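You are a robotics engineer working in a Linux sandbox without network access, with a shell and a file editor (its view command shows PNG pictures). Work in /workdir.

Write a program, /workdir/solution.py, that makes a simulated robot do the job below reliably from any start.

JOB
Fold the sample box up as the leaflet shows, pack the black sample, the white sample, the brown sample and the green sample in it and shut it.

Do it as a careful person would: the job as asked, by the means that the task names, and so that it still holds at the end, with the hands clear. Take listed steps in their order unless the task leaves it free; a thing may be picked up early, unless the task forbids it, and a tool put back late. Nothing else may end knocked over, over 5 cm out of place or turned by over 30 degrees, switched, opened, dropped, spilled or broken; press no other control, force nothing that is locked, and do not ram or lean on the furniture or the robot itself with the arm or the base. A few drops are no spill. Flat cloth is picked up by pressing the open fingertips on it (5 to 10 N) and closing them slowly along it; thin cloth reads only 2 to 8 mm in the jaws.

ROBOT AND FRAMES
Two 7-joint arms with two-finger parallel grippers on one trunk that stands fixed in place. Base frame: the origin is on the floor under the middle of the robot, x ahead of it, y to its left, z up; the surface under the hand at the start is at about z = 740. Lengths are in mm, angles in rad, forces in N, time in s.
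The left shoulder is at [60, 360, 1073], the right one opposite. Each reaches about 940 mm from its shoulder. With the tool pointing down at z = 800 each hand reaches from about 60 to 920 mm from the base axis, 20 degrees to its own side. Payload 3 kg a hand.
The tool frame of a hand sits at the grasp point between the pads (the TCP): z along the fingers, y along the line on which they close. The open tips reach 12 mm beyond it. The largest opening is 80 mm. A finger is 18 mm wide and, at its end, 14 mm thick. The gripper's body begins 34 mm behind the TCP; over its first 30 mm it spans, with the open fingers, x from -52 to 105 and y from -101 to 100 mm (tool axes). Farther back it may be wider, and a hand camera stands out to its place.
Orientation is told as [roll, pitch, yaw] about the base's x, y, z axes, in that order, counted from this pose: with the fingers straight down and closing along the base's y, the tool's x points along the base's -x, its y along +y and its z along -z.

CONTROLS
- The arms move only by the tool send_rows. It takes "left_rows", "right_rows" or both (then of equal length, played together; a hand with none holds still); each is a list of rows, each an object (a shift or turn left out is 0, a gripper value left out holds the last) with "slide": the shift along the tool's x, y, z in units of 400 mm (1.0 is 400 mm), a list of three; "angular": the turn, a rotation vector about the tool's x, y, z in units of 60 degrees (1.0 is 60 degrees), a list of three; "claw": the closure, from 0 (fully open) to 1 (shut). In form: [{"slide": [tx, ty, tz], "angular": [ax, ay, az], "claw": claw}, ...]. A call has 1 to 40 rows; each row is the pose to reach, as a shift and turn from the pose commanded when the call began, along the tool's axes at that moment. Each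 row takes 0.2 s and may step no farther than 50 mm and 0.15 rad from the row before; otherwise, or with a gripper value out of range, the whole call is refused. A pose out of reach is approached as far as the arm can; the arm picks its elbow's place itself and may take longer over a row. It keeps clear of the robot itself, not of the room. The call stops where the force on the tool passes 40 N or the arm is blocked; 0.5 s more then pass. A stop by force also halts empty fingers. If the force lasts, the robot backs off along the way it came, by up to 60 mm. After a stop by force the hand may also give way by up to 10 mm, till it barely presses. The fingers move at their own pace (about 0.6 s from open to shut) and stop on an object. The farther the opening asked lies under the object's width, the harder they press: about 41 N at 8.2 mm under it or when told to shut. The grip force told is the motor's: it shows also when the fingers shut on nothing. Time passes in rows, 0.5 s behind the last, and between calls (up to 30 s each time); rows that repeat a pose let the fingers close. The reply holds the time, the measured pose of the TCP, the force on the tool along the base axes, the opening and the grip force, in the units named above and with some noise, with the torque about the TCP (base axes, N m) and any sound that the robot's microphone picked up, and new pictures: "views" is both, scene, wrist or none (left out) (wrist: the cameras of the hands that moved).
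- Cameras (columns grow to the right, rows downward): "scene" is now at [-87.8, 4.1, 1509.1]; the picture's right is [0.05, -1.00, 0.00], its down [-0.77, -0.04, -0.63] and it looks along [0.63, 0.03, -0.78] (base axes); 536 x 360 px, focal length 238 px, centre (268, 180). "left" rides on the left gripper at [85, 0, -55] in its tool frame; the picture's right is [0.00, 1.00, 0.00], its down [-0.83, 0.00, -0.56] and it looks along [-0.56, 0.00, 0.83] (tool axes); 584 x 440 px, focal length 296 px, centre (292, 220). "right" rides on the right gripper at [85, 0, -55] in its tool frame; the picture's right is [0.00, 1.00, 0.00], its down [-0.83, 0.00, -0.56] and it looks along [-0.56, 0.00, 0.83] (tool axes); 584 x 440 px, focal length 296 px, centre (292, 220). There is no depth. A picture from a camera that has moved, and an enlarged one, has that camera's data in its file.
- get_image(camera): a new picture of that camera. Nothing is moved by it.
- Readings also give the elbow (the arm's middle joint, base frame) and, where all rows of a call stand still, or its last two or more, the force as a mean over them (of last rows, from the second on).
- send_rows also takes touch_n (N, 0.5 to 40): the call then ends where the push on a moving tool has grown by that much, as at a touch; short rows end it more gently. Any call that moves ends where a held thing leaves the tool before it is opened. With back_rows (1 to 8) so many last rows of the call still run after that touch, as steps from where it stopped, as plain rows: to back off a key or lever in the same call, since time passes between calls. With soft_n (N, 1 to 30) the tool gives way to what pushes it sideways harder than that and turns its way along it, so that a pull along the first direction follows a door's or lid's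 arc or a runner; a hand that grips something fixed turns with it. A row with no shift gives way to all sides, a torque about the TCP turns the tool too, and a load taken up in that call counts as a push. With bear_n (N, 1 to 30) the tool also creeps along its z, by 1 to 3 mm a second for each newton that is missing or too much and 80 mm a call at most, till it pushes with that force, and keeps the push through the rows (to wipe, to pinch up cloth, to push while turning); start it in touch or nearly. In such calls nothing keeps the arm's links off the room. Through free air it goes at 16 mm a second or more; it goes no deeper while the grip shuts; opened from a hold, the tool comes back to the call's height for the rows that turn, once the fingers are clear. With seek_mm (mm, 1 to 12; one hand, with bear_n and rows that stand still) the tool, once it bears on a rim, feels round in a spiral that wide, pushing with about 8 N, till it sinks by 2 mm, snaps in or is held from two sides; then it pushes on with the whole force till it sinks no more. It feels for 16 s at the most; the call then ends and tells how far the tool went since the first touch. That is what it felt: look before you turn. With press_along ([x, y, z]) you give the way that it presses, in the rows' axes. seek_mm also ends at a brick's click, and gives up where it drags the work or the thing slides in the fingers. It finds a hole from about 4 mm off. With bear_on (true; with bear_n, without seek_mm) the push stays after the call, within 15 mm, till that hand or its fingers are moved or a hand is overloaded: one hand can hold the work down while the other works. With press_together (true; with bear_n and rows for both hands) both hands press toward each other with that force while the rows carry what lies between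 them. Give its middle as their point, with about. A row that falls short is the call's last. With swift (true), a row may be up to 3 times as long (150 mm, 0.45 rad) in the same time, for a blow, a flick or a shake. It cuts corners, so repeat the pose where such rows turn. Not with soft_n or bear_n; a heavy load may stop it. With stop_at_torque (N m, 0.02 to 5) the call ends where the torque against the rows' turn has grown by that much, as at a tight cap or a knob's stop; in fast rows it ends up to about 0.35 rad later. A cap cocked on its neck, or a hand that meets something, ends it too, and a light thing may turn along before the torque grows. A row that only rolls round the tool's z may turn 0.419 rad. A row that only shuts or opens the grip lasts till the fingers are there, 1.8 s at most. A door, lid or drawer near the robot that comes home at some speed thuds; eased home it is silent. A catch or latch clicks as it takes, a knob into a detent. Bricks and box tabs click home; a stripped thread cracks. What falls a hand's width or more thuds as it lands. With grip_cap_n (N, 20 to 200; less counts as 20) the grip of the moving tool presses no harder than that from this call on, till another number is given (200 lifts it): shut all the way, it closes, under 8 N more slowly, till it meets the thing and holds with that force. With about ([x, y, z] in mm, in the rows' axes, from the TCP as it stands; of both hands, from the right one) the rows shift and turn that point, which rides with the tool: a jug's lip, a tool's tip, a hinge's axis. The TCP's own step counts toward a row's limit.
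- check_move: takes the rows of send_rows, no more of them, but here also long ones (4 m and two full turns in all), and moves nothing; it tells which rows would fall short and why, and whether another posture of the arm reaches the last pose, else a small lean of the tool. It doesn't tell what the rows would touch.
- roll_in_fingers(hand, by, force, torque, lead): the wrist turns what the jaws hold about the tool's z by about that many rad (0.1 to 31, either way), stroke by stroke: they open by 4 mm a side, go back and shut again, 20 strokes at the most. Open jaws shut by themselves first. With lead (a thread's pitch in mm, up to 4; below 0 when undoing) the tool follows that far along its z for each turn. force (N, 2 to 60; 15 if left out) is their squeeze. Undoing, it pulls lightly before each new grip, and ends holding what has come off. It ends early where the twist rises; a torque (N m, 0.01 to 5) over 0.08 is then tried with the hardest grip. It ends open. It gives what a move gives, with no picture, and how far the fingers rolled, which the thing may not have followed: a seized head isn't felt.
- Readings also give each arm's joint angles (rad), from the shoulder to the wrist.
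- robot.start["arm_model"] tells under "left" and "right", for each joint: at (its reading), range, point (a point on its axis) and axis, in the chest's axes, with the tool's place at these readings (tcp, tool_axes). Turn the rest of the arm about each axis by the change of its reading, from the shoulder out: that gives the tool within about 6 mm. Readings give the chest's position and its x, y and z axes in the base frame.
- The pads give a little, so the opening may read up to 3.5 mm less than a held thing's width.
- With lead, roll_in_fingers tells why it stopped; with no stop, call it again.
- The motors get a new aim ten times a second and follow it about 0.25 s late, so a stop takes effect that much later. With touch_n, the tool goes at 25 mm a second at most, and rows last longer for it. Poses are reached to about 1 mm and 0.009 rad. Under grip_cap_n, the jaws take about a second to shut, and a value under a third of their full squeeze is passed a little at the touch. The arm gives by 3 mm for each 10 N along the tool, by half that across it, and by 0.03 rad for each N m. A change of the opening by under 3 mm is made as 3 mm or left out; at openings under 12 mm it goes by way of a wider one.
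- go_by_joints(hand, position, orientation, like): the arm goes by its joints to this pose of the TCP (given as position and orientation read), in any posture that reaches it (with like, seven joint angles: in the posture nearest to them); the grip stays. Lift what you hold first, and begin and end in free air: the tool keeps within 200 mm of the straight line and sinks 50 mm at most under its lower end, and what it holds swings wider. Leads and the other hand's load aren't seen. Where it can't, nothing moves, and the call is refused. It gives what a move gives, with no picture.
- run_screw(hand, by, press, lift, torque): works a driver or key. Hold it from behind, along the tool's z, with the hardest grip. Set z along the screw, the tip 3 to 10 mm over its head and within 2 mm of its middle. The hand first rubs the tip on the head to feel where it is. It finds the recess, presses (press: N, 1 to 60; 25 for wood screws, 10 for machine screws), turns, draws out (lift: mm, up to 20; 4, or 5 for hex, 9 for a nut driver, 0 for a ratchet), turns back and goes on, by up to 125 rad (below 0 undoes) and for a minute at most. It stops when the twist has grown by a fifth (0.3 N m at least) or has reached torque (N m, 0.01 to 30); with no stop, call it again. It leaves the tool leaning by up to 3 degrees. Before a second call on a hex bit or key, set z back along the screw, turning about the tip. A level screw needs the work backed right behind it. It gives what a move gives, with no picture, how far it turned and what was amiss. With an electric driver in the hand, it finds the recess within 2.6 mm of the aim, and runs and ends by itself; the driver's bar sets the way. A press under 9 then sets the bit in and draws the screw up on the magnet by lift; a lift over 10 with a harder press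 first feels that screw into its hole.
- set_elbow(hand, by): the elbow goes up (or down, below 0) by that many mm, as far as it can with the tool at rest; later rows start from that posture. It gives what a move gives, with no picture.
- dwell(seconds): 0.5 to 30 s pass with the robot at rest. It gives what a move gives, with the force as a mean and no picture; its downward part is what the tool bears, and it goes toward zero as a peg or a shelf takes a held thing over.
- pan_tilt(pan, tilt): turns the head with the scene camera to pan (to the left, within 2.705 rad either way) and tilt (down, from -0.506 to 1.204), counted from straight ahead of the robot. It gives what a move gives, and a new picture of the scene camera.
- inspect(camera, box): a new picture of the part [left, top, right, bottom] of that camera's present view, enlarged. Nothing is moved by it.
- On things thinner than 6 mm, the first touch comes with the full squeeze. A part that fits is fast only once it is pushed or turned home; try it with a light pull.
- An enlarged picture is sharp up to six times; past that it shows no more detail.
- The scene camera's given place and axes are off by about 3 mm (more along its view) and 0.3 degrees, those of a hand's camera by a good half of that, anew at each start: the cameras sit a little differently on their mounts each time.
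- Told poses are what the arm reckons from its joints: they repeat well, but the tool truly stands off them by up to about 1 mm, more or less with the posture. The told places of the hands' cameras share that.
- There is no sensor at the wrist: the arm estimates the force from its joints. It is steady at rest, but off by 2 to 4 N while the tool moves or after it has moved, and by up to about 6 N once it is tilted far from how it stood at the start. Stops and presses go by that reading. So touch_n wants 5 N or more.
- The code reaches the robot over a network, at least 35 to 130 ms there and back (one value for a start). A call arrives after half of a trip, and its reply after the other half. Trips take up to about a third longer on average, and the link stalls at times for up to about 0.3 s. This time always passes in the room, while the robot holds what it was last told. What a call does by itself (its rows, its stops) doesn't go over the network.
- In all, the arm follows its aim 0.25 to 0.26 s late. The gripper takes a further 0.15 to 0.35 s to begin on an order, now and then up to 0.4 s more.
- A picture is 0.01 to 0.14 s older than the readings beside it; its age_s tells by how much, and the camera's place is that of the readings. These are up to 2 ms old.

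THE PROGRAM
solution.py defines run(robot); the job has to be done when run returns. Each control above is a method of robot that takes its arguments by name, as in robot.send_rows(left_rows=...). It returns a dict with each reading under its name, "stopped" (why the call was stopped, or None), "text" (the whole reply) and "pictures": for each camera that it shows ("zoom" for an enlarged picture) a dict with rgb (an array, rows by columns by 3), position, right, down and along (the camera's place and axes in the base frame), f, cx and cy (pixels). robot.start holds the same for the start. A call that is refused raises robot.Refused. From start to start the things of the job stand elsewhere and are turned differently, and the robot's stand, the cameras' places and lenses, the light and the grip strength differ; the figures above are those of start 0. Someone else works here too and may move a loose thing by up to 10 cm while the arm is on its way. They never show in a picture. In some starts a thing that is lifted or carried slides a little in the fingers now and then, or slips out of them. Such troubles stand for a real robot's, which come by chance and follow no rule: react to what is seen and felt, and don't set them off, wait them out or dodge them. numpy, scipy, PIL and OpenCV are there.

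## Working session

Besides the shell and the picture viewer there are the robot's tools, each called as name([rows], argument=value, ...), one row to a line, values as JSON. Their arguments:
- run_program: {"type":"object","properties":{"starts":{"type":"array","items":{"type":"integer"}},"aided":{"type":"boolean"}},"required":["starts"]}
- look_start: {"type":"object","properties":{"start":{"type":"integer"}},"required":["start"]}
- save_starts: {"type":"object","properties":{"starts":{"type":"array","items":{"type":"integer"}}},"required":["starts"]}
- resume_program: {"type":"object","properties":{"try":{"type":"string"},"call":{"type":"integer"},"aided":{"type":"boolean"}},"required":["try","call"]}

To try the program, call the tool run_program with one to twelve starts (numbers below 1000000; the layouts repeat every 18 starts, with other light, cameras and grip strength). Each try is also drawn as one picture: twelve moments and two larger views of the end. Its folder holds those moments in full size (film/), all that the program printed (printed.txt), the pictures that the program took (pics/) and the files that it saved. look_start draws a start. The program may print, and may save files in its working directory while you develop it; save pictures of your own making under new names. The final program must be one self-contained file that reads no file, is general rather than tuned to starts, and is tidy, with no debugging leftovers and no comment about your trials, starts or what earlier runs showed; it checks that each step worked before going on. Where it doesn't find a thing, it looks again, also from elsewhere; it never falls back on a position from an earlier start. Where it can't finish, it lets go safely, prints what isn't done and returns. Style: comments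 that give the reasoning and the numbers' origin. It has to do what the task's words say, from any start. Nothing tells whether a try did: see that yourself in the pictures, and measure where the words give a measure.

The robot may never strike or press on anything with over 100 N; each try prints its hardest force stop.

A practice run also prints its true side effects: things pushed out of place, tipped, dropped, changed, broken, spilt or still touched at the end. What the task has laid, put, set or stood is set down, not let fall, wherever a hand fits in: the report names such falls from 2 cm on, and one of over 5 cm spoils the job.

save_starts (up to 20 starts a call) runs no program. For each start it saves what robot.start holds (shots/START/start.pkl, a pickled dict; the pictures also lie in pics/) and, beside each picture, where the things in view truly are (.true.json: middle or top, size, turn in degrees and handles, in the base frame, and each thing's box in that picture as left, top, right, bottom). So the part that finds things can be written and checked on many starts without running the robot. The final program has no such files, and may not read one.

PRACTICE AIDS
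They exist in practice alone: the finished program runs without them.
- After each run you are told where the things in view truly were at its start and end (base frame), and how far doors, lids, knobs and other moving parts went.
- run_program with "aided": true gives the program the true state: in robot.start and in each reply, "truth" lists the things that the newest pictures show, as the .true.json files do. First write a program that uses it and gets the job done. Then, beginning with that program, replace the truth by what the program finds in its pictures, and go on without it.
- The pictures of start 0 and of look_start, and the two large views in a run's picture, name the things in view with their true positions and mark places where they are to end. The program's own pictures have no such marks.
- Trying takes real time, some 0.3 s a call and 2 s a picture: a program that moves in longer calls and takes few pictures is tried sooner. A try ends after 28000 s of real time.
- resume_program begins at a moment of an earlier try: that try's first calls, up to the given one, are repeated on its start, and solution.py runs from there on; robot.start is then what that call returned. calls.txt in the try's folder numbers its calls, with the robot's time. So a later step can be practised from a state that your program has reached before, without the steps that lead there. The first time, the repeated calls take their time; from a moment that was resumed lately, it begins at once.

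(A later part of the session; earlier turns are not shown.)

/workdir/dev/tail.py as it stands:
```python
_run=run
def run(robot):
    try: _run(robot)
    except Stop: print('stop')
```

```bash
cd /workdir/fin; sed -n 1,400p f6_job.py
```

```text
# --------------------------------------------------------------------------- the job

class Eyes:
    """Takes the pictures and keeps track of the box and of what stands about it."""

    def __init__(self, robot, arms):
        self.robot, self.arms = robot, arms
        self.errors = {camera: np.zeros(6) for camera in ("scene", "left", "right")}
        self.head = self.wood = self.box = None
        self.angles = dict.fromkeys(PANELS, 0.0)
        self.around = Surroundings()

    def as_view(self, reply, key, camera):
        return View(reply["pictures"][key], camera, self.errors[camera], limb_spheres(self.arms))

    def turn_head(self, pan, tilt):
        self.head = self.as_view(self.robot.pan_tilt(pan=pan, tilt=tilt), "scene", "scene")

    def from_hand(self, side):
        return self.as_view(self.robot.get_image(camera=NAME[side]), NAME[side], NAME[side])

    def zoom(self, points):
        pixels = np.clip(self.head.project(np.asarray(points, float)), 0, self.head.size)
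        part = [*pixels.min(0).tolist(), *pixels.max(0).tolist()]
        if min(part[2] - part[0], part[3] - part[1]) < 10:
            raise Trouble("what is looked for lies outside the head camera's view")
        return self.as_view(self.robot.inspect(camera="scene", box=part), "zoom", "scene")

    def overview(self):
        corners = grid((190, 1000), (-450, 750), [TABLE])
        return self.zoom(np.vstack([corners, (900, 300, TABLE + LEAFLET[2])]))

    def box_views(self, hands):
        marks = folded_marks(self.angles)[0][::10]
        near = marks[:, None] + grid((-30, 30), (-30, 30), (0, 30))
        return [self.zoom(self.box.to_base(near.reshape(-1, 3)))] + [self.from_hand(s) for s in hands]

    def look(self, hands=(), scan=(), loose=()):
        """Find the box near its last place, else all about.  The panels in `scan` are sought at
        every angle, those in `loose` near their last."""
        for reach in (0, 140, 400):
            if reach:
                self.box = search_box(self.overview(), self.box, self.angles,
                                      places_around(self.box.place, reach, 14, reach / 3, 6))
            views, angles = self.box_views(hands), dict(self.angles)
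            box = fit_box(views, self.box, angles, reaches=(10, 6, 4))[0]
            for name in scan:
                angles[name] = scan_angle(views, box, angles, name, np.arange(0, 126, 3.0))
            box, angles, share = fit_box(views, box, angles, [*scan, *loose], reaches=(5, 3, 2.5, 2.5))
            if share > 0.62:
                self.box, self.angles = box, angles
                return views
        raise Trouble("the box is not to be seen in the shape that it should have")

    def find_blank(self):
        view = self.overview()
        anywhere = grid(np.arange(260, 860, 16), np.arange(-400, 600, 16), np.arange(-180, 180, 6))
        self.box = search_box(view, Frame(520, 100, -90), self.angles, anywhere)
        self.look()
        self.around.edge = find_table_edge(view, self.box.origin[0] - 60)
        table = self.around.edge.to_base(grid(np.arange(30, 550, 10), span(500, 10), [0]))
        self.wood = np.nanmedian(view.read(view.logs, table), 0)

    def look_around(self, colours):
        """Find the leaflet, the board and those samples that are not yet packed."""
        view, around = self.overview(), self.around
        places = (places_around(around.leaflet.place, 130, 13, 20, 5) if around.leaflet else
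                  grid(np.arange(450, 1100, 16), np.arange(-600, 900, 16), span(45, 5) - 90))
        leaflet, score = find_leaflet(view, places)
        if score > 0.15:
            around.leaflet = leaflet
        maps = colour_maps(view, self.wood)
        if len(colours) > 2:
            places = (places_around(around.board.place, 130, 13, 32, 8) if around.board else
                      grid(np.arange(280, 920, 16), np.arange(-600, 600, 16), np.arange(-180, 180, 8)))
            board, score = find_board(view, maps, colours, places)
            if score > 0.55:
                around.board = board
        if not around.leaflet or not around.board:
            raise Trouble("the leaflet or the sample board is not to be seen")
        around.samples = {}
        close = colours and self.zoom(around.board.to_base(grid((-90, 90), (-190, 190), [20])))
        for colour in colours:
            slot = around.board.to_base((0, (COLOURS.index(colour) - 1.5) * SAMPLE_PITCH, 0))
            sample = self.sample_in(close, colour, Frame(*slot[:2], around.board.yaw), 20)
            if not sample:
                rough = self.sample_in(view, colour, Frame(600, 0, 0), 500, least=0)
                sample = rough and self.close_look_at(colour, rough)
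            if sample:
                around.samples[colour] = sample

    def sample_in(self, view, colour, near, reach, least=0.5):
        """The sample within this reach, on the board, the card or the table; None if not seen."""
        likeness = colour_maps(view, self.wood)[colour]
        places = places_around(near.place, reach, 10, 60, 60)
        middles = np.column_stack([places[:, :2], np.full(len(places), TABLE)])
        on_board = (np.abs(self.around.board.to_own(middles)[:, :2]) < BOARD[:2] / 2).all(1)
        on_card = (np.abs(self.box.to_own(middles)[:, :2] - (0, 98)) < (100, 180)).all(1)
        on_table = (self.around.edge.to_own(middles)[:, 0] > 10) & ~on_board & ~on_card
        found = [find_sample(view, likeness, height, places[there]) for height, there in
                 ((BOARD[2], on_board), (CARD, on_card), (0, on_table)) if there.any()]
        sample, score = max(found, key=lambda one: one[1], default=(None, 0))
        return sample if score > least else None

    def close_look_at(self, colour, near):
        view = self.zoom(near.to_base(grid((-110, 110), (-110, 110), [10])))
        return self.sample_in(view, colour, near, 30)


class Job:
    # Parked hands leave the table in view of the head, and the elbows stand out so that the
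    # wrists can pass each other.  The posture is the same for both (mirrored) arms.
    PARK = {side: Pose(vec(400, -560 * side, TABLE + 190), pointing_down(60 * side), 0)
            for side in SIDES}
    POSTURE = (-2.46, 0.63, 1.85, 2.67, -0.83, 0.87, -0.98)

    def __init__(self, robot):
        self.robot, self.arms = robot, Arms(robot)
        self.eyes = Eyes(robot, self.arms)
        self.finished = set()
        self.elbows = {}

    # ----------------------------------------------------------------- moving about the box

    def go(self, side, poses, **options):
        return self.go_both({side: poses}, **options)

    def go_both(self, ways, **options):
        return self.arms.move({side: [self.eyes.box.pose(pose) for pose in way]
                               for side, way in ways.items()}, **options)

    def go_freely(self, side, poses, step=5, newtons=12, **options):
        if self.go(side, poses, step=step, touch_n=newtons, **options):
            raise Trouble(f"the {NAME[side]} hand met something on its way")

    def where(self, side):
        return self.eyes.box.to_own(self.arms.pose(side).point)

    def way_out(self, side, pose):
        """From the parking place to a pose.  The hand swings round its arm's base, which keeps it
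        off the robot's body, and then goes outward; it swings farther first if that takes it past
        the leaflet with more room."""
        base, park = shoulder(side), self.PARK[side]
        radius, start = polar(park.point - base)
        yaws = hand_yaw(side, park.axes), hand_yaw(side, pose.axes)
        ways = []
        for extra in (0, 8, 16, 24):
            end = polar(pose.point - base)[1] + side * extra
            way = [Pose(vec(*base[:2] + radius * ray(start + share * (end - start)),
                            park.point[2] + share / 2 * (pose.point[2] - park.point[2])),
                        pointing_down(np.interp(share, (0, 1), yaws)), pose.gap)
                   for share in (1 / 3, 2 / 3, 1)]
            leg = [hand_spheres(pose._replace(point=point - TABLE * UP))
                   for point in np.linspace(way[-1].point, pose.point, 12)]
            room = self.eyes.around.gap(np.vstack(leg), np.zeros((1, 3)))[0]
            ways.append((min(room, AMPLE) - extra / 8, way + [pose]))
        return max(ways, key=lambda one: one[0])[1]

    def ways_out(self, poses):
        """The ways of both hands.  The one that has to reach farther goes ahead."""
        order = sorted(poses, key=lambda side: -polar(poses[side].point - shoulder(side))[0])
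        ways = {side: [self.PARK[side]] * late + self.way_out(side, poses[side])
                for late, side in enumerate(order)}
        return in_step(ways)

    def lift(self, side, height=HOVER):
        point, axes, _ = self.arms.aim[side]
        if point[2] < TABLE + height - 5:
            self.arms.move({side: [Pose(vec(*point[:2], TABLE + height), axes)]}, step=20)

    def park(self):
        self.arms.ease_off()
        out = [side for side in SIDES
               if np.linalg.norm(self.arms.aim[side].point - self.PARK[side].point) > 20]
        for side in out:
            self.lift(side)
        if out:
            ways = self.ways_out({side: self.arms.aim[side] for side in out})
            self.arms.move({side: way[-2::-1] + [self.PARK[side]] for side, way in ways.items()})
        # The elbows wander with every round trip.
        for side in out:
            if np.linalg.norm(self.arms.reading(side, "elbow") - self.elbows[side]) > 35:
                self.take_posture(side)

    def take_posture(self, side):
        """The robot finds no way to this posture from some poses, so others are tried too."""
        for x, y, z, yaw in ((400, 560, 190, 60), (450, 480, 300, 30), (380, 420, 330, 80), (0,) * 4):
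            try:
                self.arms.by_joints(side, self.PARK[side].point, 60 * side, self.POSTURE)
                break
            except self.robot.Refused:
                if not x:
                    raise
                self.arms.move({side: [Pose(vec(x, -side * y, TABLE + z), pointing_down(side * yaw))]})
        self.elbows[side] = self.arms.reading(side, "elbow")

    def come(self, poses):
        """Bring the hands from parking to above these poses, and see that the box is still there."""
        box = self.eyes.box
        self.arms.move(self.ways_out({side: box.pose(raised(pose)) for side, pose in poses.items()}))
        self.eyes.look(hands=poses)
        if self.eyes.box.distance(box) > 10:
            raise Trouble("the box has been moved")

    def lower(self, side, pose):
        """Go over a pose and down to it, feeling the way from the walls' height on."""
        self.lift(side, 70)
        self.go(side, [raised(pose, 70), raised(pose, 62)], step=30)
        self.go_freely(side, [pose])

    def pin(self, side, pose):
        """Hold the card down, hard enough that it does not slide while a crease is bent."""
        self.lower(side, pose)
        # The arm may stand 3 mm off what it was told, and pressing has to begin in touch.
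        idle, depth = self.arms.force(side)[2], self.where(side)[2] - (TIP + CARD - 2)
        for _ in range(4):
            self.go(side, [pose._replace(point=pose.point - depth * UP)], step=1.2)
            if self.arms.force(side)[2] - idle > 4:
                return self.arms.bear(side, 28)
            depth += 1.5
        raise Trouble("the card was not felt under the fingers")

    def go_exactly(self, side, pose, **options):
        """Go to a pose of the base frame, then take out what the arm's friction left over.
        Returns that correction, which holds for poses nearby."""
        self.arms.move({side: [pose]}, **options)
        trim = np.clip(pose.point - self.arms.pose(side).point, -4, 4)
        return trim

    def try_out(self, step, box, closer=4):
        """Ask the robot if the arms can do a step there, with the hands a little closer."""
        hands = {side: [box.pose(pose) for pose in poses] for side, poses in step.hands.items()}
        if len(hands) == 2:
            across = hands[RIGHT][-1].point - hands[LEFT][-1].point
            across *= (1, 1, 0) / np.linalg.norm(across)
            hands = {side: [pose._replace(point=pose.point - side * closer * across) for pose in poses]
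                     for side, poses in hands.items()}
        ways = self.ways_out({side: raised(poses[0], TABLE + HOVER) for side, poses in hands.items()})
        return self.arms.shortfall(in_step({side: ways[side] + hands[side] for side in hands}))

    # ----------------------------------------------------------------- getting ready

    def get_ready(self):
        self.arms.move({side: [Pose(vec(440, -340 * side, TABLE + 280), pointing_down(60 * side), 0)]
                        for side in SIDES})
        for side in SIDES:
            self.take_posture(side)
        for pan, tilt in ((0.15, 0.87), (0.3, 0.8), (-0.1, 0.95)):
            self.eyes.turn_head(pan, tilt)
            try:
                self.eyes.find_blank()
                self.eyes.look_around(COLOURS)
                break
            except Trouble as trouble:
                print("Looking again:", trouble)
        else:
            raise Trouble("the things of the job were not found")
        for _ in range(3):
            if self.calibrate():
                return
        raise Trouble("the cameras do not agree on where the box is")

    def calibrate(self):
        """Each hand looks at the flat blank twice, turned far in between.  The error of its
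        camera's mount turns along while the blank does not, which tells the two apart; the head
        camera is then matched to the blank."""
        eyes = self.eyes
        box, views = eyes.box, []
        for side in SIDES:
            for yaw in (-10 * side, 130 * side):
                pose = self.viewpoint(side, yaw)
                self.arms.move({side: self.way_out(side, pose) if yaw * side < 0 else [pose]}, hold=2)
                views.append(eyes.from_hand(side))
            self.park()
        views += eyes.look()
        if eyes.box.distance(box) > 3:
            eyes.look_around(COLOURS)
            return False
        eyes.box, _, share = fit_box(views, eyes.box, eyes.angles, cameras=list(eyes.errors),
                                     reaches=(12, 8, 5, 3, 2.5, 2.5))
        return share > 0.7

    def viewpoint(self, side, yaw):
        """Over the floor, as low as the leaflet lets the hand turn there."""
        middle = self.eyes.box.origin
        turning = grid(middle[:1], middle[1:2], np.arange(0, 360, 20))
        for height in (140, 200, 260, 310):
            spheres = hand_spheres(Pose(height * UP, FINGERS_DOWN))
            if self.eyes.around.gap(spheres, turning).min() > 2 * AMPLE:
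                break
        return Pose(middle + height * UP, pointing_down(yaw), 0)

    # ----------------------------------------------------------------- the order of work

    def steps_left(self):
        """For each step that is still to do, the ways to do it, the preferred one first."""
        flat = [side for side in SIDES if f"{NAME[side]} side" not in self.finished]
        sides = [self.side_step(side, side, v) for v in (-15, -45, 20) for side in flat]
        if len(flat) == 2:
            # The flat blank offers no hold, so one side must go up however the blank is turned,
            # by the hand that is nearer to it.
            sides = [self.side_step(side, -side * int(np.sign(sin(self.eyes.box.yaw))), v)._replace(swing=180)
                     for v in (-15, -45, 20) for side in flat]
        steps = [sides, [self.ears_step(RIGHT)], [self.ears_step(LEFT)],
                 [self.front_step(RIGHT), self.front_step(LEFT)],
                 [self.flap_step(RIGHT), self.flap_step(LEFT)],
                 [self.wing_step(RIGHT)], [self.wing_step(LEFT)],
                 *([self.pack_step(colour)] for colour in COLOURS), [self.shut_step()]]
        return [choices for choices in steps if choices and choices[0].name not in self.finished]

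    def unpacked(self):
        return [colour for colour in COLOURS if f"{colour} sample" not in self.finished]

    def do(self):
        failures = {}
        while self.steps_left():
            name = self.steps_left()[0][0].name
            try:
                self.park()
                self.eyes.look()
                self.eyes.look_around(self.unpacked())
                step = self.make_room()
                step.work()
                self.finished.add(step.name)
            except (Trouble, self.robot.Refused) as trouble:
                failures[name] = failures.get(name, 0) + 1
                print(f"Trouble with the {name}: {trouble}")
                if failures[name] > 4:
                    raise Trouble(f"the {name} failed five times")
                self.let_go()
        self.park()

    def let_go(self):
        """Free the hands of the card after a failed step."""
        self.arms.ease_off()
        for side in SIDES:
            if 1 < self.arms.opening(side) < 25:
                self.arms.move({side: [self.arms.aim[side]._replace(gap=30)]}, hold=2)

    # ----------------------------------------------------------------- sliding the box

    def make_room(self):
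        """Slide the box until the next step has room, and return that step."""
        eyes = self.eyes
        for wanted in (ENOUGH, ENOUGH - SLIP, 0):
            steps = self.steps_left()
            # A full box is heavy to slide by one wall, so it is packed where it can be shut too.
            ahead = steps if steps[0][0].name.endswith("sample") else steps[:1]
            if len(self.unpacked()) < len(COLOURS):
                wanted = 0
            if min(map(self.room_here, ahead)) >= wanted or not self.slide(steps):
                break
            self.park()
            eyes.look(loose=self.standing_sides())
        if self.room_here(steps[0]) < -ENOUGH:
            raise Trouble("there is no room for the hands")
        return max(steps[0], key=lambda step: min(self.room_here([step]), AMPLE))

    def room_here(self, choices):
        return self.eyes.around.room_for_any(choices, self.eyes.box.place[None])[0]

    def standing_sides(self):
        return [f"{NAME[side]} side" for side in SIDES if self.eyes.angles[f"{NAME[side]} side"] > 60]

    def slide(self, steps):
        """Pinch a standing side and slide the box to a better place, if there is one."""
        eyes, pinches = self.eyes, []
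        for own, side, v in itertools.product((1, -1), SIDES, (10, -35)):
            wall = f"{NAME[side]} side"
            if wall in self.standing_sides():
                u = 101.3 + 30 * math.tan(math.radians(90 - eyes.angles[wall]))
                grip = Pose(vec(side * u, v, 32), tool_axes((0, -1, 0)), 30)
                pinches.append(Step("pinch", None, {own * side: [grip]}, swing=180))
        pinches = [pinch for pinch in pinches if self.room_here([pinch]) > SLIP]
        plan = pinches and eyes.around.plan_slide(eyes.box, eyes.angles, steps, pinches)
        if plan:
            (hand, (grip,)), = plan[0].hands.items()
            self.drag(hand, grip, plan[1])
        return bool(plan)

    def drag(self, hand, grip, way):
        self.come({hand: grip})
        self.lower(hand, grip)
        self.go(hand, [grip._replace(gap=0)], hold=2, grip_cap_n=20)
        self.arms.move({hand: [Frame(*place).pose(grip._replace(gap=None)) for place in way]},
                       step=14, turn=0.07)
        self.eyes.box = Frame(*way[-1])
        self.go(hand, [grip], hold=2, grip_cap_n=200)

    # ----------------------------------------------------------------- single creases

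    def crease_step(self, name, worker, rim, pin, peak, seconds, aim, leeway):
        """Card bent to `peak` and held for some seconds keeps about 0.62 of the bend beyond its
        first 10 degrees.  It is to rest at `aim`, and is bent again while it lacks over `leeway`."""
        def work():
            self.come({worker: rim.at(rim.length - 20, 8), -worker: pin})
            self.pin(-worker, pin)
            bend_to = peak
```

```bash
cd /workdir/fin; sed -n 401,740p f6_job.py; cat tail.py mk.py lg.sh
```

```text
            for _ in range(3):
                if self.eyes.angles[name] < 12:
                    self.raise_rim(worker, rim)
                else:
                    self.lower(worker, rim.at(rim.length + 7, 4))
                self.bend(worker, rim, bend_to, seconds)
                # The hand's camera, 145 up, is to see the panel aslant, not edge on.
                self.go(worker, [rim.at(145 / math.tan(math.radians(90 if aim < 75 else 63)) - FINGER,
                                        HOVER - TIP)])
                self.eyes.angles[name] = aim
                self.eyes.look(hands=[worker], scan=[name], loose=children(name))
                lack = aim - self.eyes.angles[name]
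                if lack <= leeway:
                    return
                if lack < 15:
                    bend_to = min(bend_to + lack / 0.62, 172)
            if lack > 2 * leeway:
                raise Trouble(f"it stands at {self.eyes.angles[name]:.0f} degrees")

        rests = [tuple(pin.point), tuple(rim.at(rim.length - 20, 0).point)]
        return Step(name, work, {worker: rim.extremes(), -worker: [pin]}, rests)

    def side_step(self, side, worker, v):
        # Roughly upright will do; bent much farther, the side would crease its ears backward.
        rim = Rim((side * 101.3, v), (side, 0), 42, (0, -1, 0))
        return self.crease_step(f"{NAME[side]} side", worker, rim,
                                pin_pose(-side * 70, 20, (-side, 0, 0)), 146, 10, 85, 16)

    def flap_step(self, worker):
        # Past square, so that it clears the front wall when the lid comes down.
        rim = Rim((worker * 50, 277.3), (0, 1), 35.2, (worker, 0, 0))
        return self.crease_step("flap", worker, rim,
                                pin_pose(-worker * 60, 170, (-worker, 0, 0)), 168, 20, 102, 4)

    def wing_step(self, side):
        # Well short of square: only the wings' spring against the sides keeps the lid shut.
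        rim = Rim((side * 97.3, 185), (side, 0), 35.2, (0, -1, 0))
        return self.crease_step(f"{NAME[side]} wing", side, rim,
                                pin_pose(-side * 73, 240, (-side, 0, 0)), 102, 4, 57, 9)

    def seat(self, side, rim, newtons):
        """Feel the card's top, then press the fingertip against the cut edge from the side, a
        hair above the table.  Corrects the rim; returns the reach and height that were asked."""
        length = rim.length

        def felt():
            return rim.of(self.where(side))

        self.lower(side, rim.at(length - 20, 7))
        self.go(side, [rim.at(length - 20, 1)], step=1)
        rim.hinge[2] += felt()[1] - CARD
        height = 1.2
        self.go(side, [rim.at(length - 20, 7), rim.at(length + 10, 7), rim.at(length + 10, 3),
                       rim.at(length + 8, height)], step=12)
        for reach in (length + 5, length + 2):
            height += 0.7 * (0.9 - felt()[1])
            self.go(side, [rim.at(reach, height)])
        height += 0.7 * (0.9 - felt()[1])
        idle, reach = self.arms.force(side), length - 2.5
        for _ in range(5):
            self.go(side, [rim.at(reach, height)], step=3, hold=1)
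            push = (self.arms.force(side) - idle) @ self.eyes.box.axes @ rim.out
            if push > newtons - 1.5:
                break
            reach -= min(2.5, (newtons - push) / 3)     # the arm gives 1 mm for 3 N
        if push < 3:
            raise Trouble("the card's edge was not felt")
        shift = felt()[0] - length
        rim.hinge += shift * rim.out
        return reach - shift, height

    def raise_rim(self, side, rim):
        """No finger gets under flat card, but friction on the cut edge carries it up along its
        arc.  Let down from 42 degrees it stays some 10 mm up, and the fingertip goes below it."""
        reach, height = self.seat(side, rim, 8.5)
        length = rim.length

        def on_arc(angle, radius):
            return rim.at(*(radius * ray(angle) + (0, height - 0.7)))

        self.go(side, [on_arc(angle, reach) for angle in range(6, 43, 6)], step=5)
        self.go(side, [on_arc(32, reach + 1), on_arc(22, length + 0.5), on_arc(14, length + 3),
                       rim.at(length + 6, 8), rim.at(length + 6, 3)], step=8)
        rim.hinge += 0.5 * rim.out

    def bend(self, side, rim, peak, seconds):
        length = rim.length
        way = [rim.at((length - np.interp(angle, (16, 50), (2.5, 0))) * cos(angle),
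                      max(3, length * sin(angle) - 7)) for angle in range(16, 73, 7)]
        way += [rim.on_back(angle) for angle in np.linspace(90, peak, 7)]
        self.go(side, way, step=5)
        # The crease's spring holds the hand a few mm short.
        short = np.clip(way[-1].point - self.where(side), -4, 4)
        self.go(side, [way[-1]._replace(point=way[-1].point + short)])
        self.arms.wait(seconds)
        self.go(side, [rim.on_back(angle) for angle in np.linspace(peak, 60, 6)]
                + [rim.at(length, length - 9), rim.at(length, 60)], step=14)

    # ----------------------------------------------------------------- ears

    def ears_step(self, side):
        wall = f"{NAME[side]} side"
        ears = {1: f"{NAME[side]} back ear", -1: f"{NAME[side]} front ear"}
        pin = pin_pose(-side * 68, 10, (-side, 0, 0))
        outward = tool_axes((side, 0, 0))

        def look():
            self.lift(side)
            self.go(side, [Pose(vec(side * 110, 0, 130), outward)])
            self.eyes.look(hands=[side], scan=[wall, *ears.values()])

        def work():
            self.come({side: ear_pose(side, 1, -22), -side: pin})
            self.pin(-side, pin)
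            peaks = dict.fromkeys(ears, 156)
            for _ in range(3):
                # An ear under 81 degrees would stop the wall that rises behind it.
                lacking = [end for end in ears if self.eyes.angles[ears[end]] < 82]
                for end in lacking:
                    self.bend_ear(side, end, min(self.eyes.angles[ears[end]], -8) - 14, peaks[end])
                    self.eyes.angles[ears[end]] = 88
                    peaks[end] += 5
                if lacking:
                    look()
                if self.eyes.angles[wall] < 81:
                    self.right_up(side)
                    look()
                if min(self.eyes.angles[name] for name in (wall, *ears.values())) >= 81:
                    return
            if min(self.eyes.angles[name] for name in (wall, *ears.values())) < 75:
                raise Trouble("they do not stay in")

        poses = [ear_pose(side, end, angle) for end in ears for angle in (-22, 160)]
        poses.append(Pose(vec(side * 135, -30, 45), outward))
        return Step(f"{NAME[side]} ears", work, {side: poses, -side: [pin]},
                    [tuple(pin.point), (side * 100, 0, 0)])

    def bend_ear(self, side, end, start, peak):
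        self.lower(side, ear_pose(side, end, start))
        self.go_freely(side, [ear_pose(side, end, angle) for angle in np.linspace(start, peak, 13)], 15)
        self.arms.wait(8)
        self.go(side, [ear_pose(side, end, angle) for angle in np.linspace(peak, 60, 5)], step=15)

    def right_up(self, side):
        """Bending the ears drags their side outward; push it back a little past upright."""
        def pose(u):
            return Pose(vec(side * u, -30, 45), tool_axes((side, 0, 0)), 0)

        self.lower(side, pose(135))
        self.go(side, [pose(120), pose(108.5), pose(108.5), pose(122)], step=5)

    # ----------------------------------------------------------------- the double front wall

    def front_step(self, worker):
        rim = Rim((worker * 18, -81.5), (0, -1), 90.8, (worker, 0, 0), 32)
        pin = pin_pose(-worker * 55, 40, (-worker * sin(35), cos(35), 0))

        def work():
            self.come({worker: rim.at(rim.length - 20, 8), -worker: pin})
            self.pin(-worker, pin)
            self.roll_front(worker, rim)
            self.lock_front(worker, rim, pin)

        poses = [rim.at(rim.length - 20, 1), rim.at(rim.length + 10, 1), rim.at(55, 48),
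                 wall_pose(rim, (2.5, 26), 35, -16, 32), wall_pose(rim, (2.2, 21.5), 0, -18, 37),
                 wall_pose(rim, (2, 12), -8, -5, 10)]
        return Step("front wall", work, {worker: poses, -worker: [pin]}, [(worker * 18, -150, 0)])

    def roll_front(self, worker, rim):
        """Roll the front wall up and the inner wall over and down, with the open hand.  The back
        of the inner finger lifts and pushes; then the pad of the outer one stands against the
        front wall while the inner one rakes the inner wall down."""
        gap = rim.gap

        def pushing(where, lean=0):
            return wall_pose(rim, where, lean, FINGER + gap / 2, gap)

        def astride(where, lean, opening=gap):
            return wall_pose(rim, where, lean, -opening / 2, opening)

        def push(poses, hold=0):
            self.go_freely(worker, poses, newtons=16, hold=hold)

        reach, height = self.seat(worker, rim, 7)
        rise = vec(0, height - 0.7)
        push([pushing(reach * ray(angle) + rise) for angle in range(3, 37, 3)])
        self.go(worker, [pushing(87.6 * ray(angle) + rise) for angle in (28, 20, 14)]
                + [pushing((98, 15)), pushing((98, 8))], step=8)
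        # Pushed from below its raised edge, the strip buckles at the wall's top first.
        push([pushing((93, 8))] + [pushing(wall_end(wall, rest, 41) - (1.5, 5)) for wall, rest in (
            (8, 5), (13, 14), (17, 25), (18, 36), (18, 48), (18, 60), (18, 72))]
             + [pushing(wall_end(wall, 72, 36), wall - 18) for wall in (26, 34, 42, 50)]
             + [pushing(wall_end(wall, 72, 35), 35) for wall in (58, 66, 73)])
        push([astride(where, 35) for where in ((8, 40), (5, 39), (2.5, 38), (2.5, 32), (2.5, 26))])
        push([astride((2.2, 20), 30, 28)], 2)
        push([astride((2.2, 19), 20, 31)], 1)
        push([astride((2.2, 19.5), 10, 34), astride((2.2, 21.5), 0, 37)], 1)
        for opening, z in ((33, 16.8), (29, 13.5), (25, 12.2)):
            push([astride((2.2, z), 0, opening)], 2)

    def lock_front(self, worker, rim, pin):
        """Squeeze the two walls together till the tabs click into the floor.  The tabs drag on
        the floor, so the hand rocks to walk them along, and the other hand only keeps the floor
        from lifting."""
        floor = self.where(-worker)[2]
        self.arms.ease_off()
        self.go(-worker, [pin._replace(point=vec(*pin.point[:2], floor + 1.2))], step=4)
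        clicks = self.arms.clicks

        def rock(lean):
            opening = self.arms.opening(worker)
            opening = max(opening - 2, 10) if opening > 12 else opening
            self.go(worker, [wall_pose(rim, (2, 12), lean, -opening / 2, 0)], turn=0.04, grip_cap_n=200)

        for _ in range(8):
            for lean in (4, 8, 4, 0):
                rock(lean)
            if self.arms.opening(worker) < 12:
                for lean in (-4, -8, -4, 0):
                    rock(lean)
            if self.arms.clicks - clicks >= 2:
                break
        opening = self.arms.opening(worker)
        self.go(worker, [wall_pose(rim, (2, 12), 0, -opening / 2, 30)], hold=3)
        self.lift(worker, 110)
        if self.arms.clicks == clicks:
            raise Trouble("the tabs did not click")
        self.eyes.angles.update({"front wall": 90, "wall top": 80, "inner wall": 99,
                                 "left front ear": 90, "right front ear": 90})
        self.eyes.look(hands=[worker], loose=["left side", "right side", "front wall"])

    # ----------------------------------------------------------------- packing

    def pack_step(self, colour):
        return Step(f"{colour} sample", lambda: self.pack(colour), {RIGHT: [slot_pose(colour, 17)]},
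                    FLOOR_CORNERS, packed=COLOURS[:COLOURS.index(colour) + 1])

    def pack(self, colour):
        arms, eyes = self.arms, self.eyes
        sample = eyes.around.samples.get(colour)
        for _ in range(4):
            if not sample:
                raise Trouble("it is not to be seen")
            axes = pointing_down(wrap(sample.yaw, 90, 180))
            grip = Pose(sample.origin + GRIP_HEIGHT * UP, axes, 62)
            # High enough for the head to see the sample under the hand.
            arms.move({RIGHT: [raised(grip, TABLE + 150)]})
            seen, sample = sample, eyes.close_look_at(colour, sample)
            if sample and np.linalg.norm(sample.origin - seen.origin) < 8:
                break
        grip = Pose(sample.origin + GRIP_HEIGHT * UP, pointing_down(wrap(sample.yaw, 90, 180)), 62)
        arms.move({RIGHT: [raised(grip, TABLE + 62)]}, step=30)
        if arms.move({RIGHT: [grip]}, step=5, touch_n=10):
            raise Trouble("the fingers met something beside it")
        arms.move({RIGHT: [grip._replace(gap=0)]}, hold=2, grip_cap_n=200)
        if abs(arms.opening(RIGHT) - SAMPLE[1]) > 5:
            arms.move({RIGHT: [grip._replace(gap=70)]}, hold=2)
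            raise Trouble("the fingers did not close on its sides")
        # It travels just over the walls.  In the back row it goes down clear of the front row.
        over_walls, ahead = 44 + GRIP_HEIGHT + 12, 4 * (SLOTS[colour][1] > 0)
        arms.move({RIGHT: [raised(grip._replace(gap=None), TABLE + over_walls)]}, step=15, holding=True)
        self.go(RIGHT, [slot_pose(colour, over_walls, ahead)], step=30, holding=True)
        self.go(RIGHT, [slot_pose(colour, 26, ahead), slot_pose(colour, 22), slot_pose(colour, 15)],
                step=4, touch_n=6, holding=True)
        if self.where(RIGHT)[2] > CARD + GRIP_HEIGHT + 9:
            self.put_back(grip, over_walls)
            raise Trouble("it did not go down to the floor")
        arms.move({RIGHT: [arms.aim[RIGHT]._replace(gap=50)]}, hold=2)
        self.lift(RIGHT)

    def put_back(self, grip, height):
        self.lift(RIGHT, height + 5)
        held = grip._replace(gap=None)
        self.arms.move({RIGHT: [raised(held, TABLE + height + 5)]}, step=30, holding=True)
        self.arms.move({RIGHT: [held]}, step=4, touch_n=6, holding=True)
        self.arms.move({RIGHT: [self.arms.aim[RIGHT]._replace(gap=62)]}, hold=2)

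    # ----------------------------------------------------------------- shutting

    def shut_step(self):
        hands = {side: [wing_pose(side, *state) for state in
                        ((0, 0, 128), (20, 4, 94), (45, 9, 94), (87, 30, 94), (87, 60, 125))]
                 for side in SIDES}
        hands[LEFT] += [aside_pose(LEFT), lid_top_pose(50), lid_top_pose(90)]
        hands[RIGHT].append(aside_pose(RIGHT))
        return Step("lid", self.shut, hands, FLOOR_CORNERS, packed=COLOURS)

    def carry(self, states, **options):
        return self.go_both({side: [wing_pose(side, *state) for state in states] for side in SIDES},
                            **options)

    def shut(self):
        """Both hands squeeze the wings in and carry the lid over by them, so that the wings go
        down inside the sides.  The back wall rises first; the lid's own crease follows by a fifth."""
        angles = self.eyes.angles
        wide = 107 + 35 * cos(min(angles["left wing"], angles["right wing"]))
        self.come({side: wing_pose(side, 0, 0, wide) for side in SIDES})
        self.go_both({side: [raised(wing_pose(side, 0, 0, wide), 62)] for side in SIDES}, step=30)
        if self.carry([(0, 0, wide)], step=5, touch_n=12):
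            raise Trouble("a hand met something beside the wings")
        self.carry([(0, 0, 94)], step=4)
        self.carry([(wall, wall / 5, 94) for wall in np.linspace(4, 85, 19)]
                   + [(87, lid, 94) for lid in np.linspace(20, 48, 6)], step=10)
        if self.carry([(87, lid, 94) for lid in np.linspace(53, 78, 6)], step=8, touch_n=10):
            raise Trouble("a wing did not go in")
        self.carry([(87, 78, 96), (87, 76, 110), (87, 60, 125)], step=6)
        self.press_lid()

    def press_lid(self):
        self.go_both({side: [aside_pose(side)] for side in SIDES})
        self.go(LEFT, [lid_top_pose(50)])
        self.go(LEFT, [lid_top_pose(60), lid_top_pose(72)], step=5)
        self.go(LEFT, [lid_top_pose(81), lid_top_pose(90), lid_top_pose(92)], step=5, touch_n=10)
        if self.where(LEFT)[2] > lid_top_pose(87).point[2]:
            # The flap stands on the front wall: ease off and push it in.
            self.go(LEFT, [lid_top_pose(72)], step=5)
            self.go(RIGHT, [flap_push_pose(-130, 100), flap_push_pose(-100, 64)])
            self.go(RIGHT, [flap_push_pose(-69, 64)], step=5, touch_n=8)
            self.go(LEFT, [lid_top_pose(81)], step=5, touch_n=10)
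            self.go(RIGHT, [flap_push_pose(-100, 80), flap_push_pose(-130, 110)])
            self.go(LEFT, [lid_top_pose(90), lid_top_pose(92)], step=5, touch_n=12)
            if self.where(LEFT)[2] > lid_top_pose(87).point[2]:
                raise Trouble("it does not go down")
        self.arms.wait(10)      # the creases lose some of their spring
        self.lift(LEFT, 130)


def run(robot):
    job = Job(robot)
    try:
        job.get_ready()
        job.do()
    except (Trouble, robot.Refused) as trouble:
        left = [choices[0].name for choices in job.steps_left()] if job.finished else ["everything"]
        print(f"Stopped: {trouble}.  Not done: {', '.join(left)}.")
        try:
            job.let_go()
            job.park()
        except (Trouble, robot.Refused) as further:
            print("The hands could not be parked:", further)


# ======================================================= development harness
import pickle, base64, time, traceback, json
LOG=open('log.txt','w',buffering=1)
JL=open('joints.txt','w',buffering=1)
def f0(a,n=0): return '('+','.join(f'{float(x):.{n}f}' for x in np.ravel(a))+')'
def L(*a): print(*a,file=LOG)
class Proxy:
    def __init__(s,r,n0=0):
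        s.r=r; s.start=r.start; s.Refused=r.Refused; s.n=n0; s.truth={}; s.job=None; s.t=0; s.np=0; s.samples=[]; s.head=None
    def __getattr__(s,name):
        def call(**k):
            try: rep=getattr(s.r,name)(**k)
            except s.r.Refused as e:
                L('  REFUSED',name,str(e)[:300]); raise
            if name=='check_move': s.n+=1; return rep
            s.n+=1; s.t=rep.get('t',s.t)
            s.np+=len(rep.get('pictures') or {})
            T=rep.get('truth'); T=T.get('things') if isinstance(T,dict) else T
            if T and name in('inspect','get_image','pan_tilt'):
                for t in T:
                    if t['name']!='sample': s.truth[t['name']]=t
                s.samples=[t for t in T if t['name']=='sample']
            if name in('send_rows','dwell','go_by_joints','set_elbow'):
                JL.write('%d %s %s\n'%(s.n,f0(rep['left_joint angles'],3),f0(rep['right_joint angles'],3)))
                o={a:b for a,b in k.items() if not a.endswith('_rows') and a not in('like','position','orientation')}
                hs=[h for h in('left','right') if h+'_rows' in k or name!='send_rows']
                B=s.job.eyes.box if s.job else None
                d=' '.join('%s%s F%s w%.1f'%(h[0].upper(),f0(B.to_own(rep[h+'_position']) if B else rep[h+'_position'],1),f0(np.array(rep[h+'_ft_force'])@B.axes if B else rep[h+'_ft_force']),rep[h+'_gripper_width']) for h in hs)
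                n=len(k.get('left_rows') or k.get('right_rows') or [])
                extra=[l for l in rep['text'].splitlines() if l.startswith('heard') or 'reach' in l or 'short' in l]
                L('  #%d %.0f'%(s.n,s.t),name[:5],n or '',o or '',d,('STOP '+rep['stopped'][:110]) if rep['stopped'] else '',' '.join(extra)[:200])
            return rep
        return call
TN={n:'sample box '+n.replace('wing','lid wing').replace('flap','lid flap') for n in PANELS}
def short(n): return ''.join(w[0] for w in n.split()) if ' ' in n else n
def instrument(job,P):
    E=job.eyes; look=E.look; g=globals(); fit=g['fit_box']; last={}
    def fit2(*a,**k):
        r=fit(*a,**k); last.setdefault('s',[]).append(r[2]); return r
    g['fit_box']=fit2
    def cmp():
        t=P.truth.get('sample box'); s=''
        if t: s='err '+f0(np.r_[E.box.place[:2]-t['centre'][:2],wrap(E.box.yaw-t['yaw'])],1)
        A=[]
        for n in PANELS:
            tr=P.truth.get(TN[n],{}).get('now')
            if abs(E.angles[n])>3 or (tr and abs(tr)>3): A.append('%s %.0f'%(short(n),E.angles[n])+('/%.0f'%tr if tr is not None else ''))
        return f0(E.box.place,1)+' '+s+' '+', '.join(A)
    def look2(*a,**k):
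        last['s']=[]; t=time.process_time()
        try: return look(*a,**k)
        finally: L(' LOOK #%d p%d'%(P.n,P.np),'share',f0(last['s'][1::2],2),cmp(),'cpu %.1f'%(time.process_time()-t))
    E.look=look2
    la=E.look_around
    def la2(c):
        t=time.process_time(); la(c); A=E.around; lf=P.truth.get('box leaflet')
        d=[min((np.hypot(*(v.place[:2]-q['centre'][:2])) for q in getattr(P,'samples',[])),default=-1) for v in A.samples.values()]
        L(' AROUND p%d leaflet'%P.np,f0(A.leaflet.place),f0(np.r_[lf['centre'][:2],lf['yaw']]) if lf else '','board',f0(A.board.place),'edge',f0(A.edge.place),'samples',' '.join(k[:2]+f0(v.place) for k,v in A.samples.items()),f0(d),'cpu %.1f'%(time.process_time()-t))
    E.look_around=la2
    cal=job.calibrate
    def cal2():
        last['s']=[]; r=cal(); L(' CALIB',r,f0(last['s'][-1:],2),cmp(),{k:f0(v,2) for k,v in E.errors.items()}); return r
    job.calibrate=cal2
    mr=job.make_room
    def mr2():
        save(job,P); st=mr(); L('STEP #%d t=%.0f'%(P.n,P.t),st.name,[NAME[h] for h in st.hands],'room %.0f'%job.room_here([st]),'elbows',f0(job.arms.reading(LEFT,'elbow')),f0(job.arms.reading(RIGHT,'elbow')))
        if st.name==UNTIL: raise SystemExit
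        return st
    job.make_room=mr2
    dr=job.drag
    def dr2(hand,grip,way):
        L('DRAG #%d'%P.n,NAME[hand],f0(grip.point),f0(way[0]),'->',f0(way[-1])); dr(hand,grip,way)
    job.drag=dr2
    pr=print
    def print2(*a,**k):
        if 'file' not in k: pr('PRINT #%d'%P.n,*a,file=LOG)
        pr(*a,**k)
    g['print']=print2
def fr(f): return None if f is None else (*f.place,f.origin[2]-TABLE)
def save(job,P):
    E=job.eyes; A=E.around
    d=dict(box=fr(E.box),angles=E.angles,errors={k:list(v) for k,v in E.errors.items()},wood=list(E.wood),edge=fr(A.edge),leaflet=fr(A.leaflet),board=fr(A.board),samples={k:fr(v) for k,v in A.samples.items()},finished=sorted(job.finished),elbows={k:list(v) for k,v in job.elbows.items()},head=P.head,n=P.n)
    json.dump(d,open('state_%d.json'%P.n,'w'),default=float)
def restore(job,d):
    E=job.eyes; A=E.around
    E.box=Frame(*d['box']); E.angles=d['angles']; E.wood=np.array(d['wood']); job.finished=set(d['finished'])
    for k,v in d['errors'].items(): E.errors[k][:]=v
    A.edge,A.leaflet,A.board=(Frame(*d[k]) for k in('edge','leaflet','board')); A.samples={k:Frame(*v) for k,v in d['samples'].items()}
    job.elbows={int(k):np.array(v) for k,v in d['elbows'].items()}
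    E.turn_head(*d['head'])
def run(robot):
    P=Proxy(robot,STATE['n'] if STATE else 0); job=Job(P); P.job=job; instrument(job,P); t0=time.time()
    th=job.eyes.turn_head
    def th2(*a): P.head=a; th(*a)
    job.eyes.turn_head=th2
    try:
        if STATE: restore(job,STATE)
        else: job.get_ready()
        CUSTOM(job,P)
    except SystemExit: pass
    except Trouble as e: L('PRINT stopped',e)
    except Exception:
        L(traceback.format_exc()); print(traceback.format_exc()[-400:])
    L('END #%d t=%.0f real=%.0f'%(P.n,P.t,time.time()-t0),sorted(job.finished))
def CUSTOM(job,P): job.do()
#!/usr/bin/env python3
# mk.py [final] [until=name] [state=path] [extra=file]
import sys,os,json
o=dict(a.split('=',1) if '=' in a else (a,1) for a in sys.argv[1:])
src=''.join(open('/workdir/fin/'+f).read() for f in sorted(os.listdir('/workdir/fin')) if f[0]=='f' and f[1].isdigit() and f.endswith('.py'))
if 'final' not in o:
    src+=open('/workdir/fin/tail.py').read()+'UNTIL=%r\nSTATE=%r\n'%(o.get('until'),json.load(open(o['state'])) if 'state' in o else None)
    if 'extra' in o: src+=open(o['extra']).read()
compile(src,'s','exec'); open('/workdir/solution.py','w').write(src); print(len(src.splitlines()),'lines')
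#!/bin/bash
# lg.sh run  -> summary of all starts
for d in /workdir/runs/$1_start*; do echo "== $d"; grep -E "${2:-^(STEP|DRAG|PRINT|END|Trace|  File|[A-Za-z]*Error)}" $d/log.txt | sed 's/ elbows.*//' | cut -c1-${3:-200}; done
```

```bash
cd /workdir/fin; ls; ls ../runs | tail -30; cat t8.py; cat x1.py; ./lg.sh 060
```

```text
collect.py
f1_core.py
f2_model.py
f3_vision.py
f4_plan.py
f5_poses.py
f6_job.py
lay.py
layouts.json
lg.sh
mk.py
mock.py
off.py
t1.py
t2.py
t3.py
t4.py
t5.py
t6.py
t7.py
t8.py
tail.py
x1.py
049_start16
050_start16
051_start16
052_start16
053_start16
054_start16
055_start16
056_start16
057_start13
058_start0
058_start1
058_start2
058_start3
058_start4
058_start5
059_start0
059_start11
059_start8
060_start0
060_start12
060_start16
060_start2
060_start7
060_start9
061_start9
062_start9
063_start1
063_start12
063_start2
063_start3
import json,glob,sys,re,collections
D=[]
for f in glob.glob('/workdir/runs/%s_start*/map.json'%sys.argv[1]): D+=json.load(open(f))
M={tuple(d[:4]):d for d in D}
def ch(d):
    if d is None: return ' '
    if d[4]==2: return '.'
    c='a' if 'other arm' in d[5] else 'b' if 'body' in d[5] else 's' if 'stretch' in d[5] else 'j'
    return c if d[4]==1 else c.upper()
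K=list(dict.fromkeys(d[0] for d in sorted(D)))
Y=sorted({d[2] for d in D},reverse=True); X=sorted({d[1] for d in D},reverse=True); W=sorted({d[3] for d in D})
print('y:',Y,'yaw within:',W)
for k in K:
    for x in X: print('%-3s %d'%(k,x),'|'.join(''.join(ch(M.get((k,x,y,w))) for w in W) for y in Y))
    print('    ',collections.Counter(re.sub(r'short by.*','',l.split('(')[1])[:50]+l[0] for d in D if d[0]==k and d[4]<2 for l in d[5].splitlines() if '(' in l).most_common(4))
def CUSTOM(job,P):
    A=job.eyes.around; y0=job.eyes.box.place[1]
    part=int(np.argmin(np.abs(np.array([21,182,85,-12])-y0)))
    A.leaflet=Frame(2000,2000,0); A.board=Frame(2000,2000,0); A.samples={}; A.edge=Frame(0,0,0)
    S={'sL':job.side_step(LEFT,LEFT,-15),'sR':job.side_step(RIGHT,RIGHT,-15),'eL':job.ears_step(LEFT),'eR':job.ears_step(RIGHT),'rL':job.front_step(LEFT),'rR':job.front_step(RIGHT),'fL':job.flap_step(LEFT),'fR':job.flap_step(RIGHT),'wL':job.wing_step(LEFT),'wR':job.wing_step(RIGHT),'lid':job.shut_step()}
    out=[]
    G=grid((390,450,510,570),(-40,40,120,200,280),(-118,-104,-90,-76,-62))
    for pl in G[part::4]:
        for k,st in S.items():
            if A.room_for(st,pl[None])[0]<5: continue
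            t=job.try_out(st,Frame(*pl),5); r=2
            if 'short' in t:
                t0=job.try_out(st,Frame(*pl),0); r=0 if 'short' in t0 else 1
                if not r: t=t0
            out.append((k,*pl.tolist(),r,t))
    json.dump(out,open('map.json','w'))
== /workdir/runs/060_start0
STEP #23 t=43 left side ['right', 'left'] room 61
DRAG #56 right (-104,10,32) (507,113,32) -> (467,123,-100)
STEP #69 t=146 right side ['right', 'left'] room 43
STEP #103 t=205 right ears ['right', 'left'] room 50
STEP #133 t=272 left ears ['left', 'right'] room 31
DRAG #162 left (-106,10,32) (470,125,-100) -> (520,115,-100)
STEP #173 t=361 front wall ['right', 'left'] room 33
PRINT #200 Trouble with the front wall: a hand cannot reach its place
PRINT #203 Trouble with the front wall: a hand cannot reach its place
PRINT #204 Trouble with the front wall: a hand cannot reach its place
PRINT #205 Trouble with the front wall: a hand cannot reach its place
PRINT #206 Trouble with the front wall: a hand cannot reach its place
Traceback (most recent call last):
  File "solution.py", line 1184, in do
  File "solution.py", line 1072, in park
  File "solution.py", line 1065, in lift
  File "solution.py", line 220, in move
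Traceback (most recent call last):
  File "solution.py", line 1698, in run
  File "solution.py", line 1703, in CUSTOM
  File "solution.py", line 1194, in do
PRINT #206 xception, another exception occurred:
Traceback (most recent call last):
  File "solution.py", line 1698, in run
  File "solution.py", line 1703, in CUSTOM
  File "solution.py", line 1194, in do
END #206 t=417 real=480 ['left ears', 'left side', 'right ears', 'right side']
== /workdir/runs/060_start12
STEP #24 t=42 left side ['left', 'right'] room 84
PRINT #32 Trouble with the left side: stopped in row 2 (right hand): the force on the tool passed its limit at 40 N (the readings are from after the stop); the commanded pose is now the measured one
STEP #37 t=59 left side ['left', 'right'] room 84
STEP #68 t=117 right side ['right', 'left'] room 20
STEP #100 t=180 right ears ['right', 'left'] room 21
STEP #131 t=253 left ears ['left', 'right'] room 41
DRAG #161 left (-106,10,32) (401,-12,-85) -> (411,58,-115)
STEP #172 t=339 front wall ['right', 'left'] room 21
STEP #220 t=415 flap ['right', 'left'] room 20
STEP #253 t=482 right wing ['right', 'left'] room 18
DRAG #285 left (-102,10,32) (415,64,-116) -> (385,-36,-86)
STEP #297 t=555 left wing ['left', 'right'] room 63
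STEP #329 t=605 black sample ['right'] room 58
STEP #344 t=634 white sample ['right'] room 58
STEP #359 t=659 brown sample ['right'] room 58
STEP #374 t=684 green sample ['right'] room 58
PRINT #383 Trouble with the green sample: stopped in row 1 (right hand): the force on the tool passed its limit at 40 N (the readings are from after the stop); the commanded pose is now the measured o
STEP #390 t=708 green sample ['right'] room 59
PRINT #394 Trouble with the green sample: the fingers met something beside it
STEP #401 t=725 green sample ['right'] room 59
PRINT #405 Trouble with the green sample: the fingers met something beside it
STEP #412 t=741 green sample ['right'] room 59
PRINT #416 Trouble with the green sample: the fingers met something beside it
STEP #423 t=758 green sample ['right'] room 59
PRINT #427 Trouble with the green sample: the fingers met something beside it
Traceback (most recent call last):
  File "solution.py", line 1188, in do
  File "solution.py", line 1495, in <lambda>
  File "solution.py", line 1514, in pack
Traceback (most recent call last):
  File "solution.py", line 1698, in run
  File "solution.py", line 1703, in CUSTOM
  File "solution.py", line 1194, in do
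PRINT #427 eption, another exception occurred:
Traceback (most recent call last):
  File "solution.py", line 1698, in run
  File "solution.py", line 1703, in CUSTOM
  File "solution.py", line 1194, in do
END #427 t=765 real=780 ['black sample', 'brown sample', 'flap', 'front wall', 'left ears', 'left side', 'left wing', 'right ears', 'right side', 'right wing', 'white sample']
== /workdir/runs/060_start16
STEP #24 t=45 left side ['left', 'right'] room 82
STEP #58 t=106 right side ['right', 'left'] room 20
STEP #89 t=164 right ears ['right', 'left'] room 62
STEP #120 t=232 left ears ['left', 'right'] room 34
STEP #150 t=300 front wall ['right', 'left'] room 30
PRINT #151 Trouble with the front wall: a hand cannot reach its place
STEP #155 t=308 front wall ['right', 'left'] room 30
PRINT #156 Trouble with the front wall: a hand cannot reach its place
STEP #160 t=315 front wall ['right', 'left'] room 30
PRINT #161 Trouble with the front wall: a hand cannot reach its place
STEP #165 t=322 front wall ['right', 'left'] room 30
PRINT #166 Trouble with the front wall: a hand cannot reach its place
STEP #170 t=330 front wall ['right', 'left'] room 30
PRINT #171 Trouble with the front wall: a hand cannot reach its place
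Traceback (most recent call last):
  File "solution.py", line 1188, in do
  File "solution.py", line 1421, in work
  File "solution.py", line 1089, in come
  File "solution.py", line 220, in move
Traceback (most recent call last):
  File "solution.py", line 1698, in run
  File "solution.py", line 1703, in CUSTOM
  File "solution.py", line 1194, in do
PRINT #171 xception, another exception occurred:
Traceback (most recent call last):
  File "solution.py", line 1698, in run
  File "solution.py", line 1703, in CUSTOM
  File "solution.py", line 1194, in do
END #171 t=334 real=367 ['left ears', 'left side', 'right ears', 'right side']
== /workdir/runs/060_start2
STEP #23 t=41 left side ['left', 'right'] room 74
STEP #55 t=104 right side ['right', 'left'] room 48
STEP #86 t=159 right ears ['right', 'left'] room 47
DRAG #116 left (-104,10,32) (482,181,-101) -> (442,41,-83)
STEP #128 t=245 left ears ['left', 'right'] room 30
STEP #164 t=318 front wall ['right', 'left'] room 48
STEP #221 t=401 flap ['left', 'right'] room 25
STEP #255 t=473 right wing ['right', 'left'] room 36
STEP #287 t=524 left wing ['left', 'right'] room 47
STEP #318 t=573 black sample ['right'] room 54
STEP #333 t=600 white sample ['right'] room 54
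STEP #348 t=626 brown sample ['right'] room 54
STEP #362 t=651 green sample ['right'] room 54
STEP #375 t=672 lid ['left', 'right'] room 33
END #395 t=728 real=795 ['black sample', 'brown sample', 'flap', 'front wall', 'green sample', 'left ears', 'left side', 'left wing', 'lid', 'right ears', 'right side', 'right wing', 'white sample']
== /workdir/runs/060_start7
STEP #24 t=48 right side ['right', 'left'] room 31
STEP #56 t=107 left side ['left', 'right'] room 22
DRAG #87 left (-104,10,32) (604,211,-92) -> (564,211,-98)
STEP #99 t=195 right ears ['right', 'left'] room 25
STEP #128 t=260 left ears ['left', 'right'] room 24
STEP #157 t=328 front wall ['right', 'left'] room 30
PRINT #177 Trouble with the front wall: a hand cannot reach its place
STEP #187 t=378 front wall ['right', 'left'] room 51
PRINT #196 Trouble with the front wall: a hand cannot reach its place
STEP #203 t=404 front wall ['right', 'left'] room 51
PRINT #212 Trouble with the front wall: a hand cannot reach its place
STEP #220 t=429 front wall ['right', 'left'] room 52
PRINT #229 Trouble with the front wall: a hand cannot reach its place
STEP #237 t=456 front wall ['right', 'left'] room 52
PRINT #246 Trouble with the front wall: a hand cannot reach its place
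Traceback (most recent call last):
  File "solution.py", line 1188, in do
  File "solution.py", line 1423, in work
  File "solution.py", line 1444, in roll_front
  File "solution.py", line 1312, in seat
  File "solution.py", line 1097, in lower
  File "solution.py", line 1040, in go
  File "solution.py", line 1043, in go_both
  File "solution.py", line 220, in move
Traceback (most recent call last):
  File "solution.py", line 1698, in run
  File "solution.py", line 1703, in CUSTOM
  File "solution.py", line 1194, in do
PRINT #246 xception, another exception occurred:
Traceback (most recent call last):
  File "solution.py", line 1698, in run
  File "solution.py", line 1703, in CUSTOM
  File "solution.py", line 1194, in do
END #246 t=473 real=482 ['left ears', 'left side', 'right ears', 'right side']
== /workdir/runs/060_start9
Traceback (most recent call last):
  File "solution.py", line 1697, in run
  File "solution.py", line 1112, in get_ready
  File "solution.py", line 1082, in take_posture
  File "solution.py", line 238, in by_joints
  File "solution.py", line 1613, in call
PRINT #1                    ^^^^^^^^^^^^^^^^^^^^^^^^^^^^
  File "solution.py", line 1613, in call
END #1 t=2 real=2 []
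```

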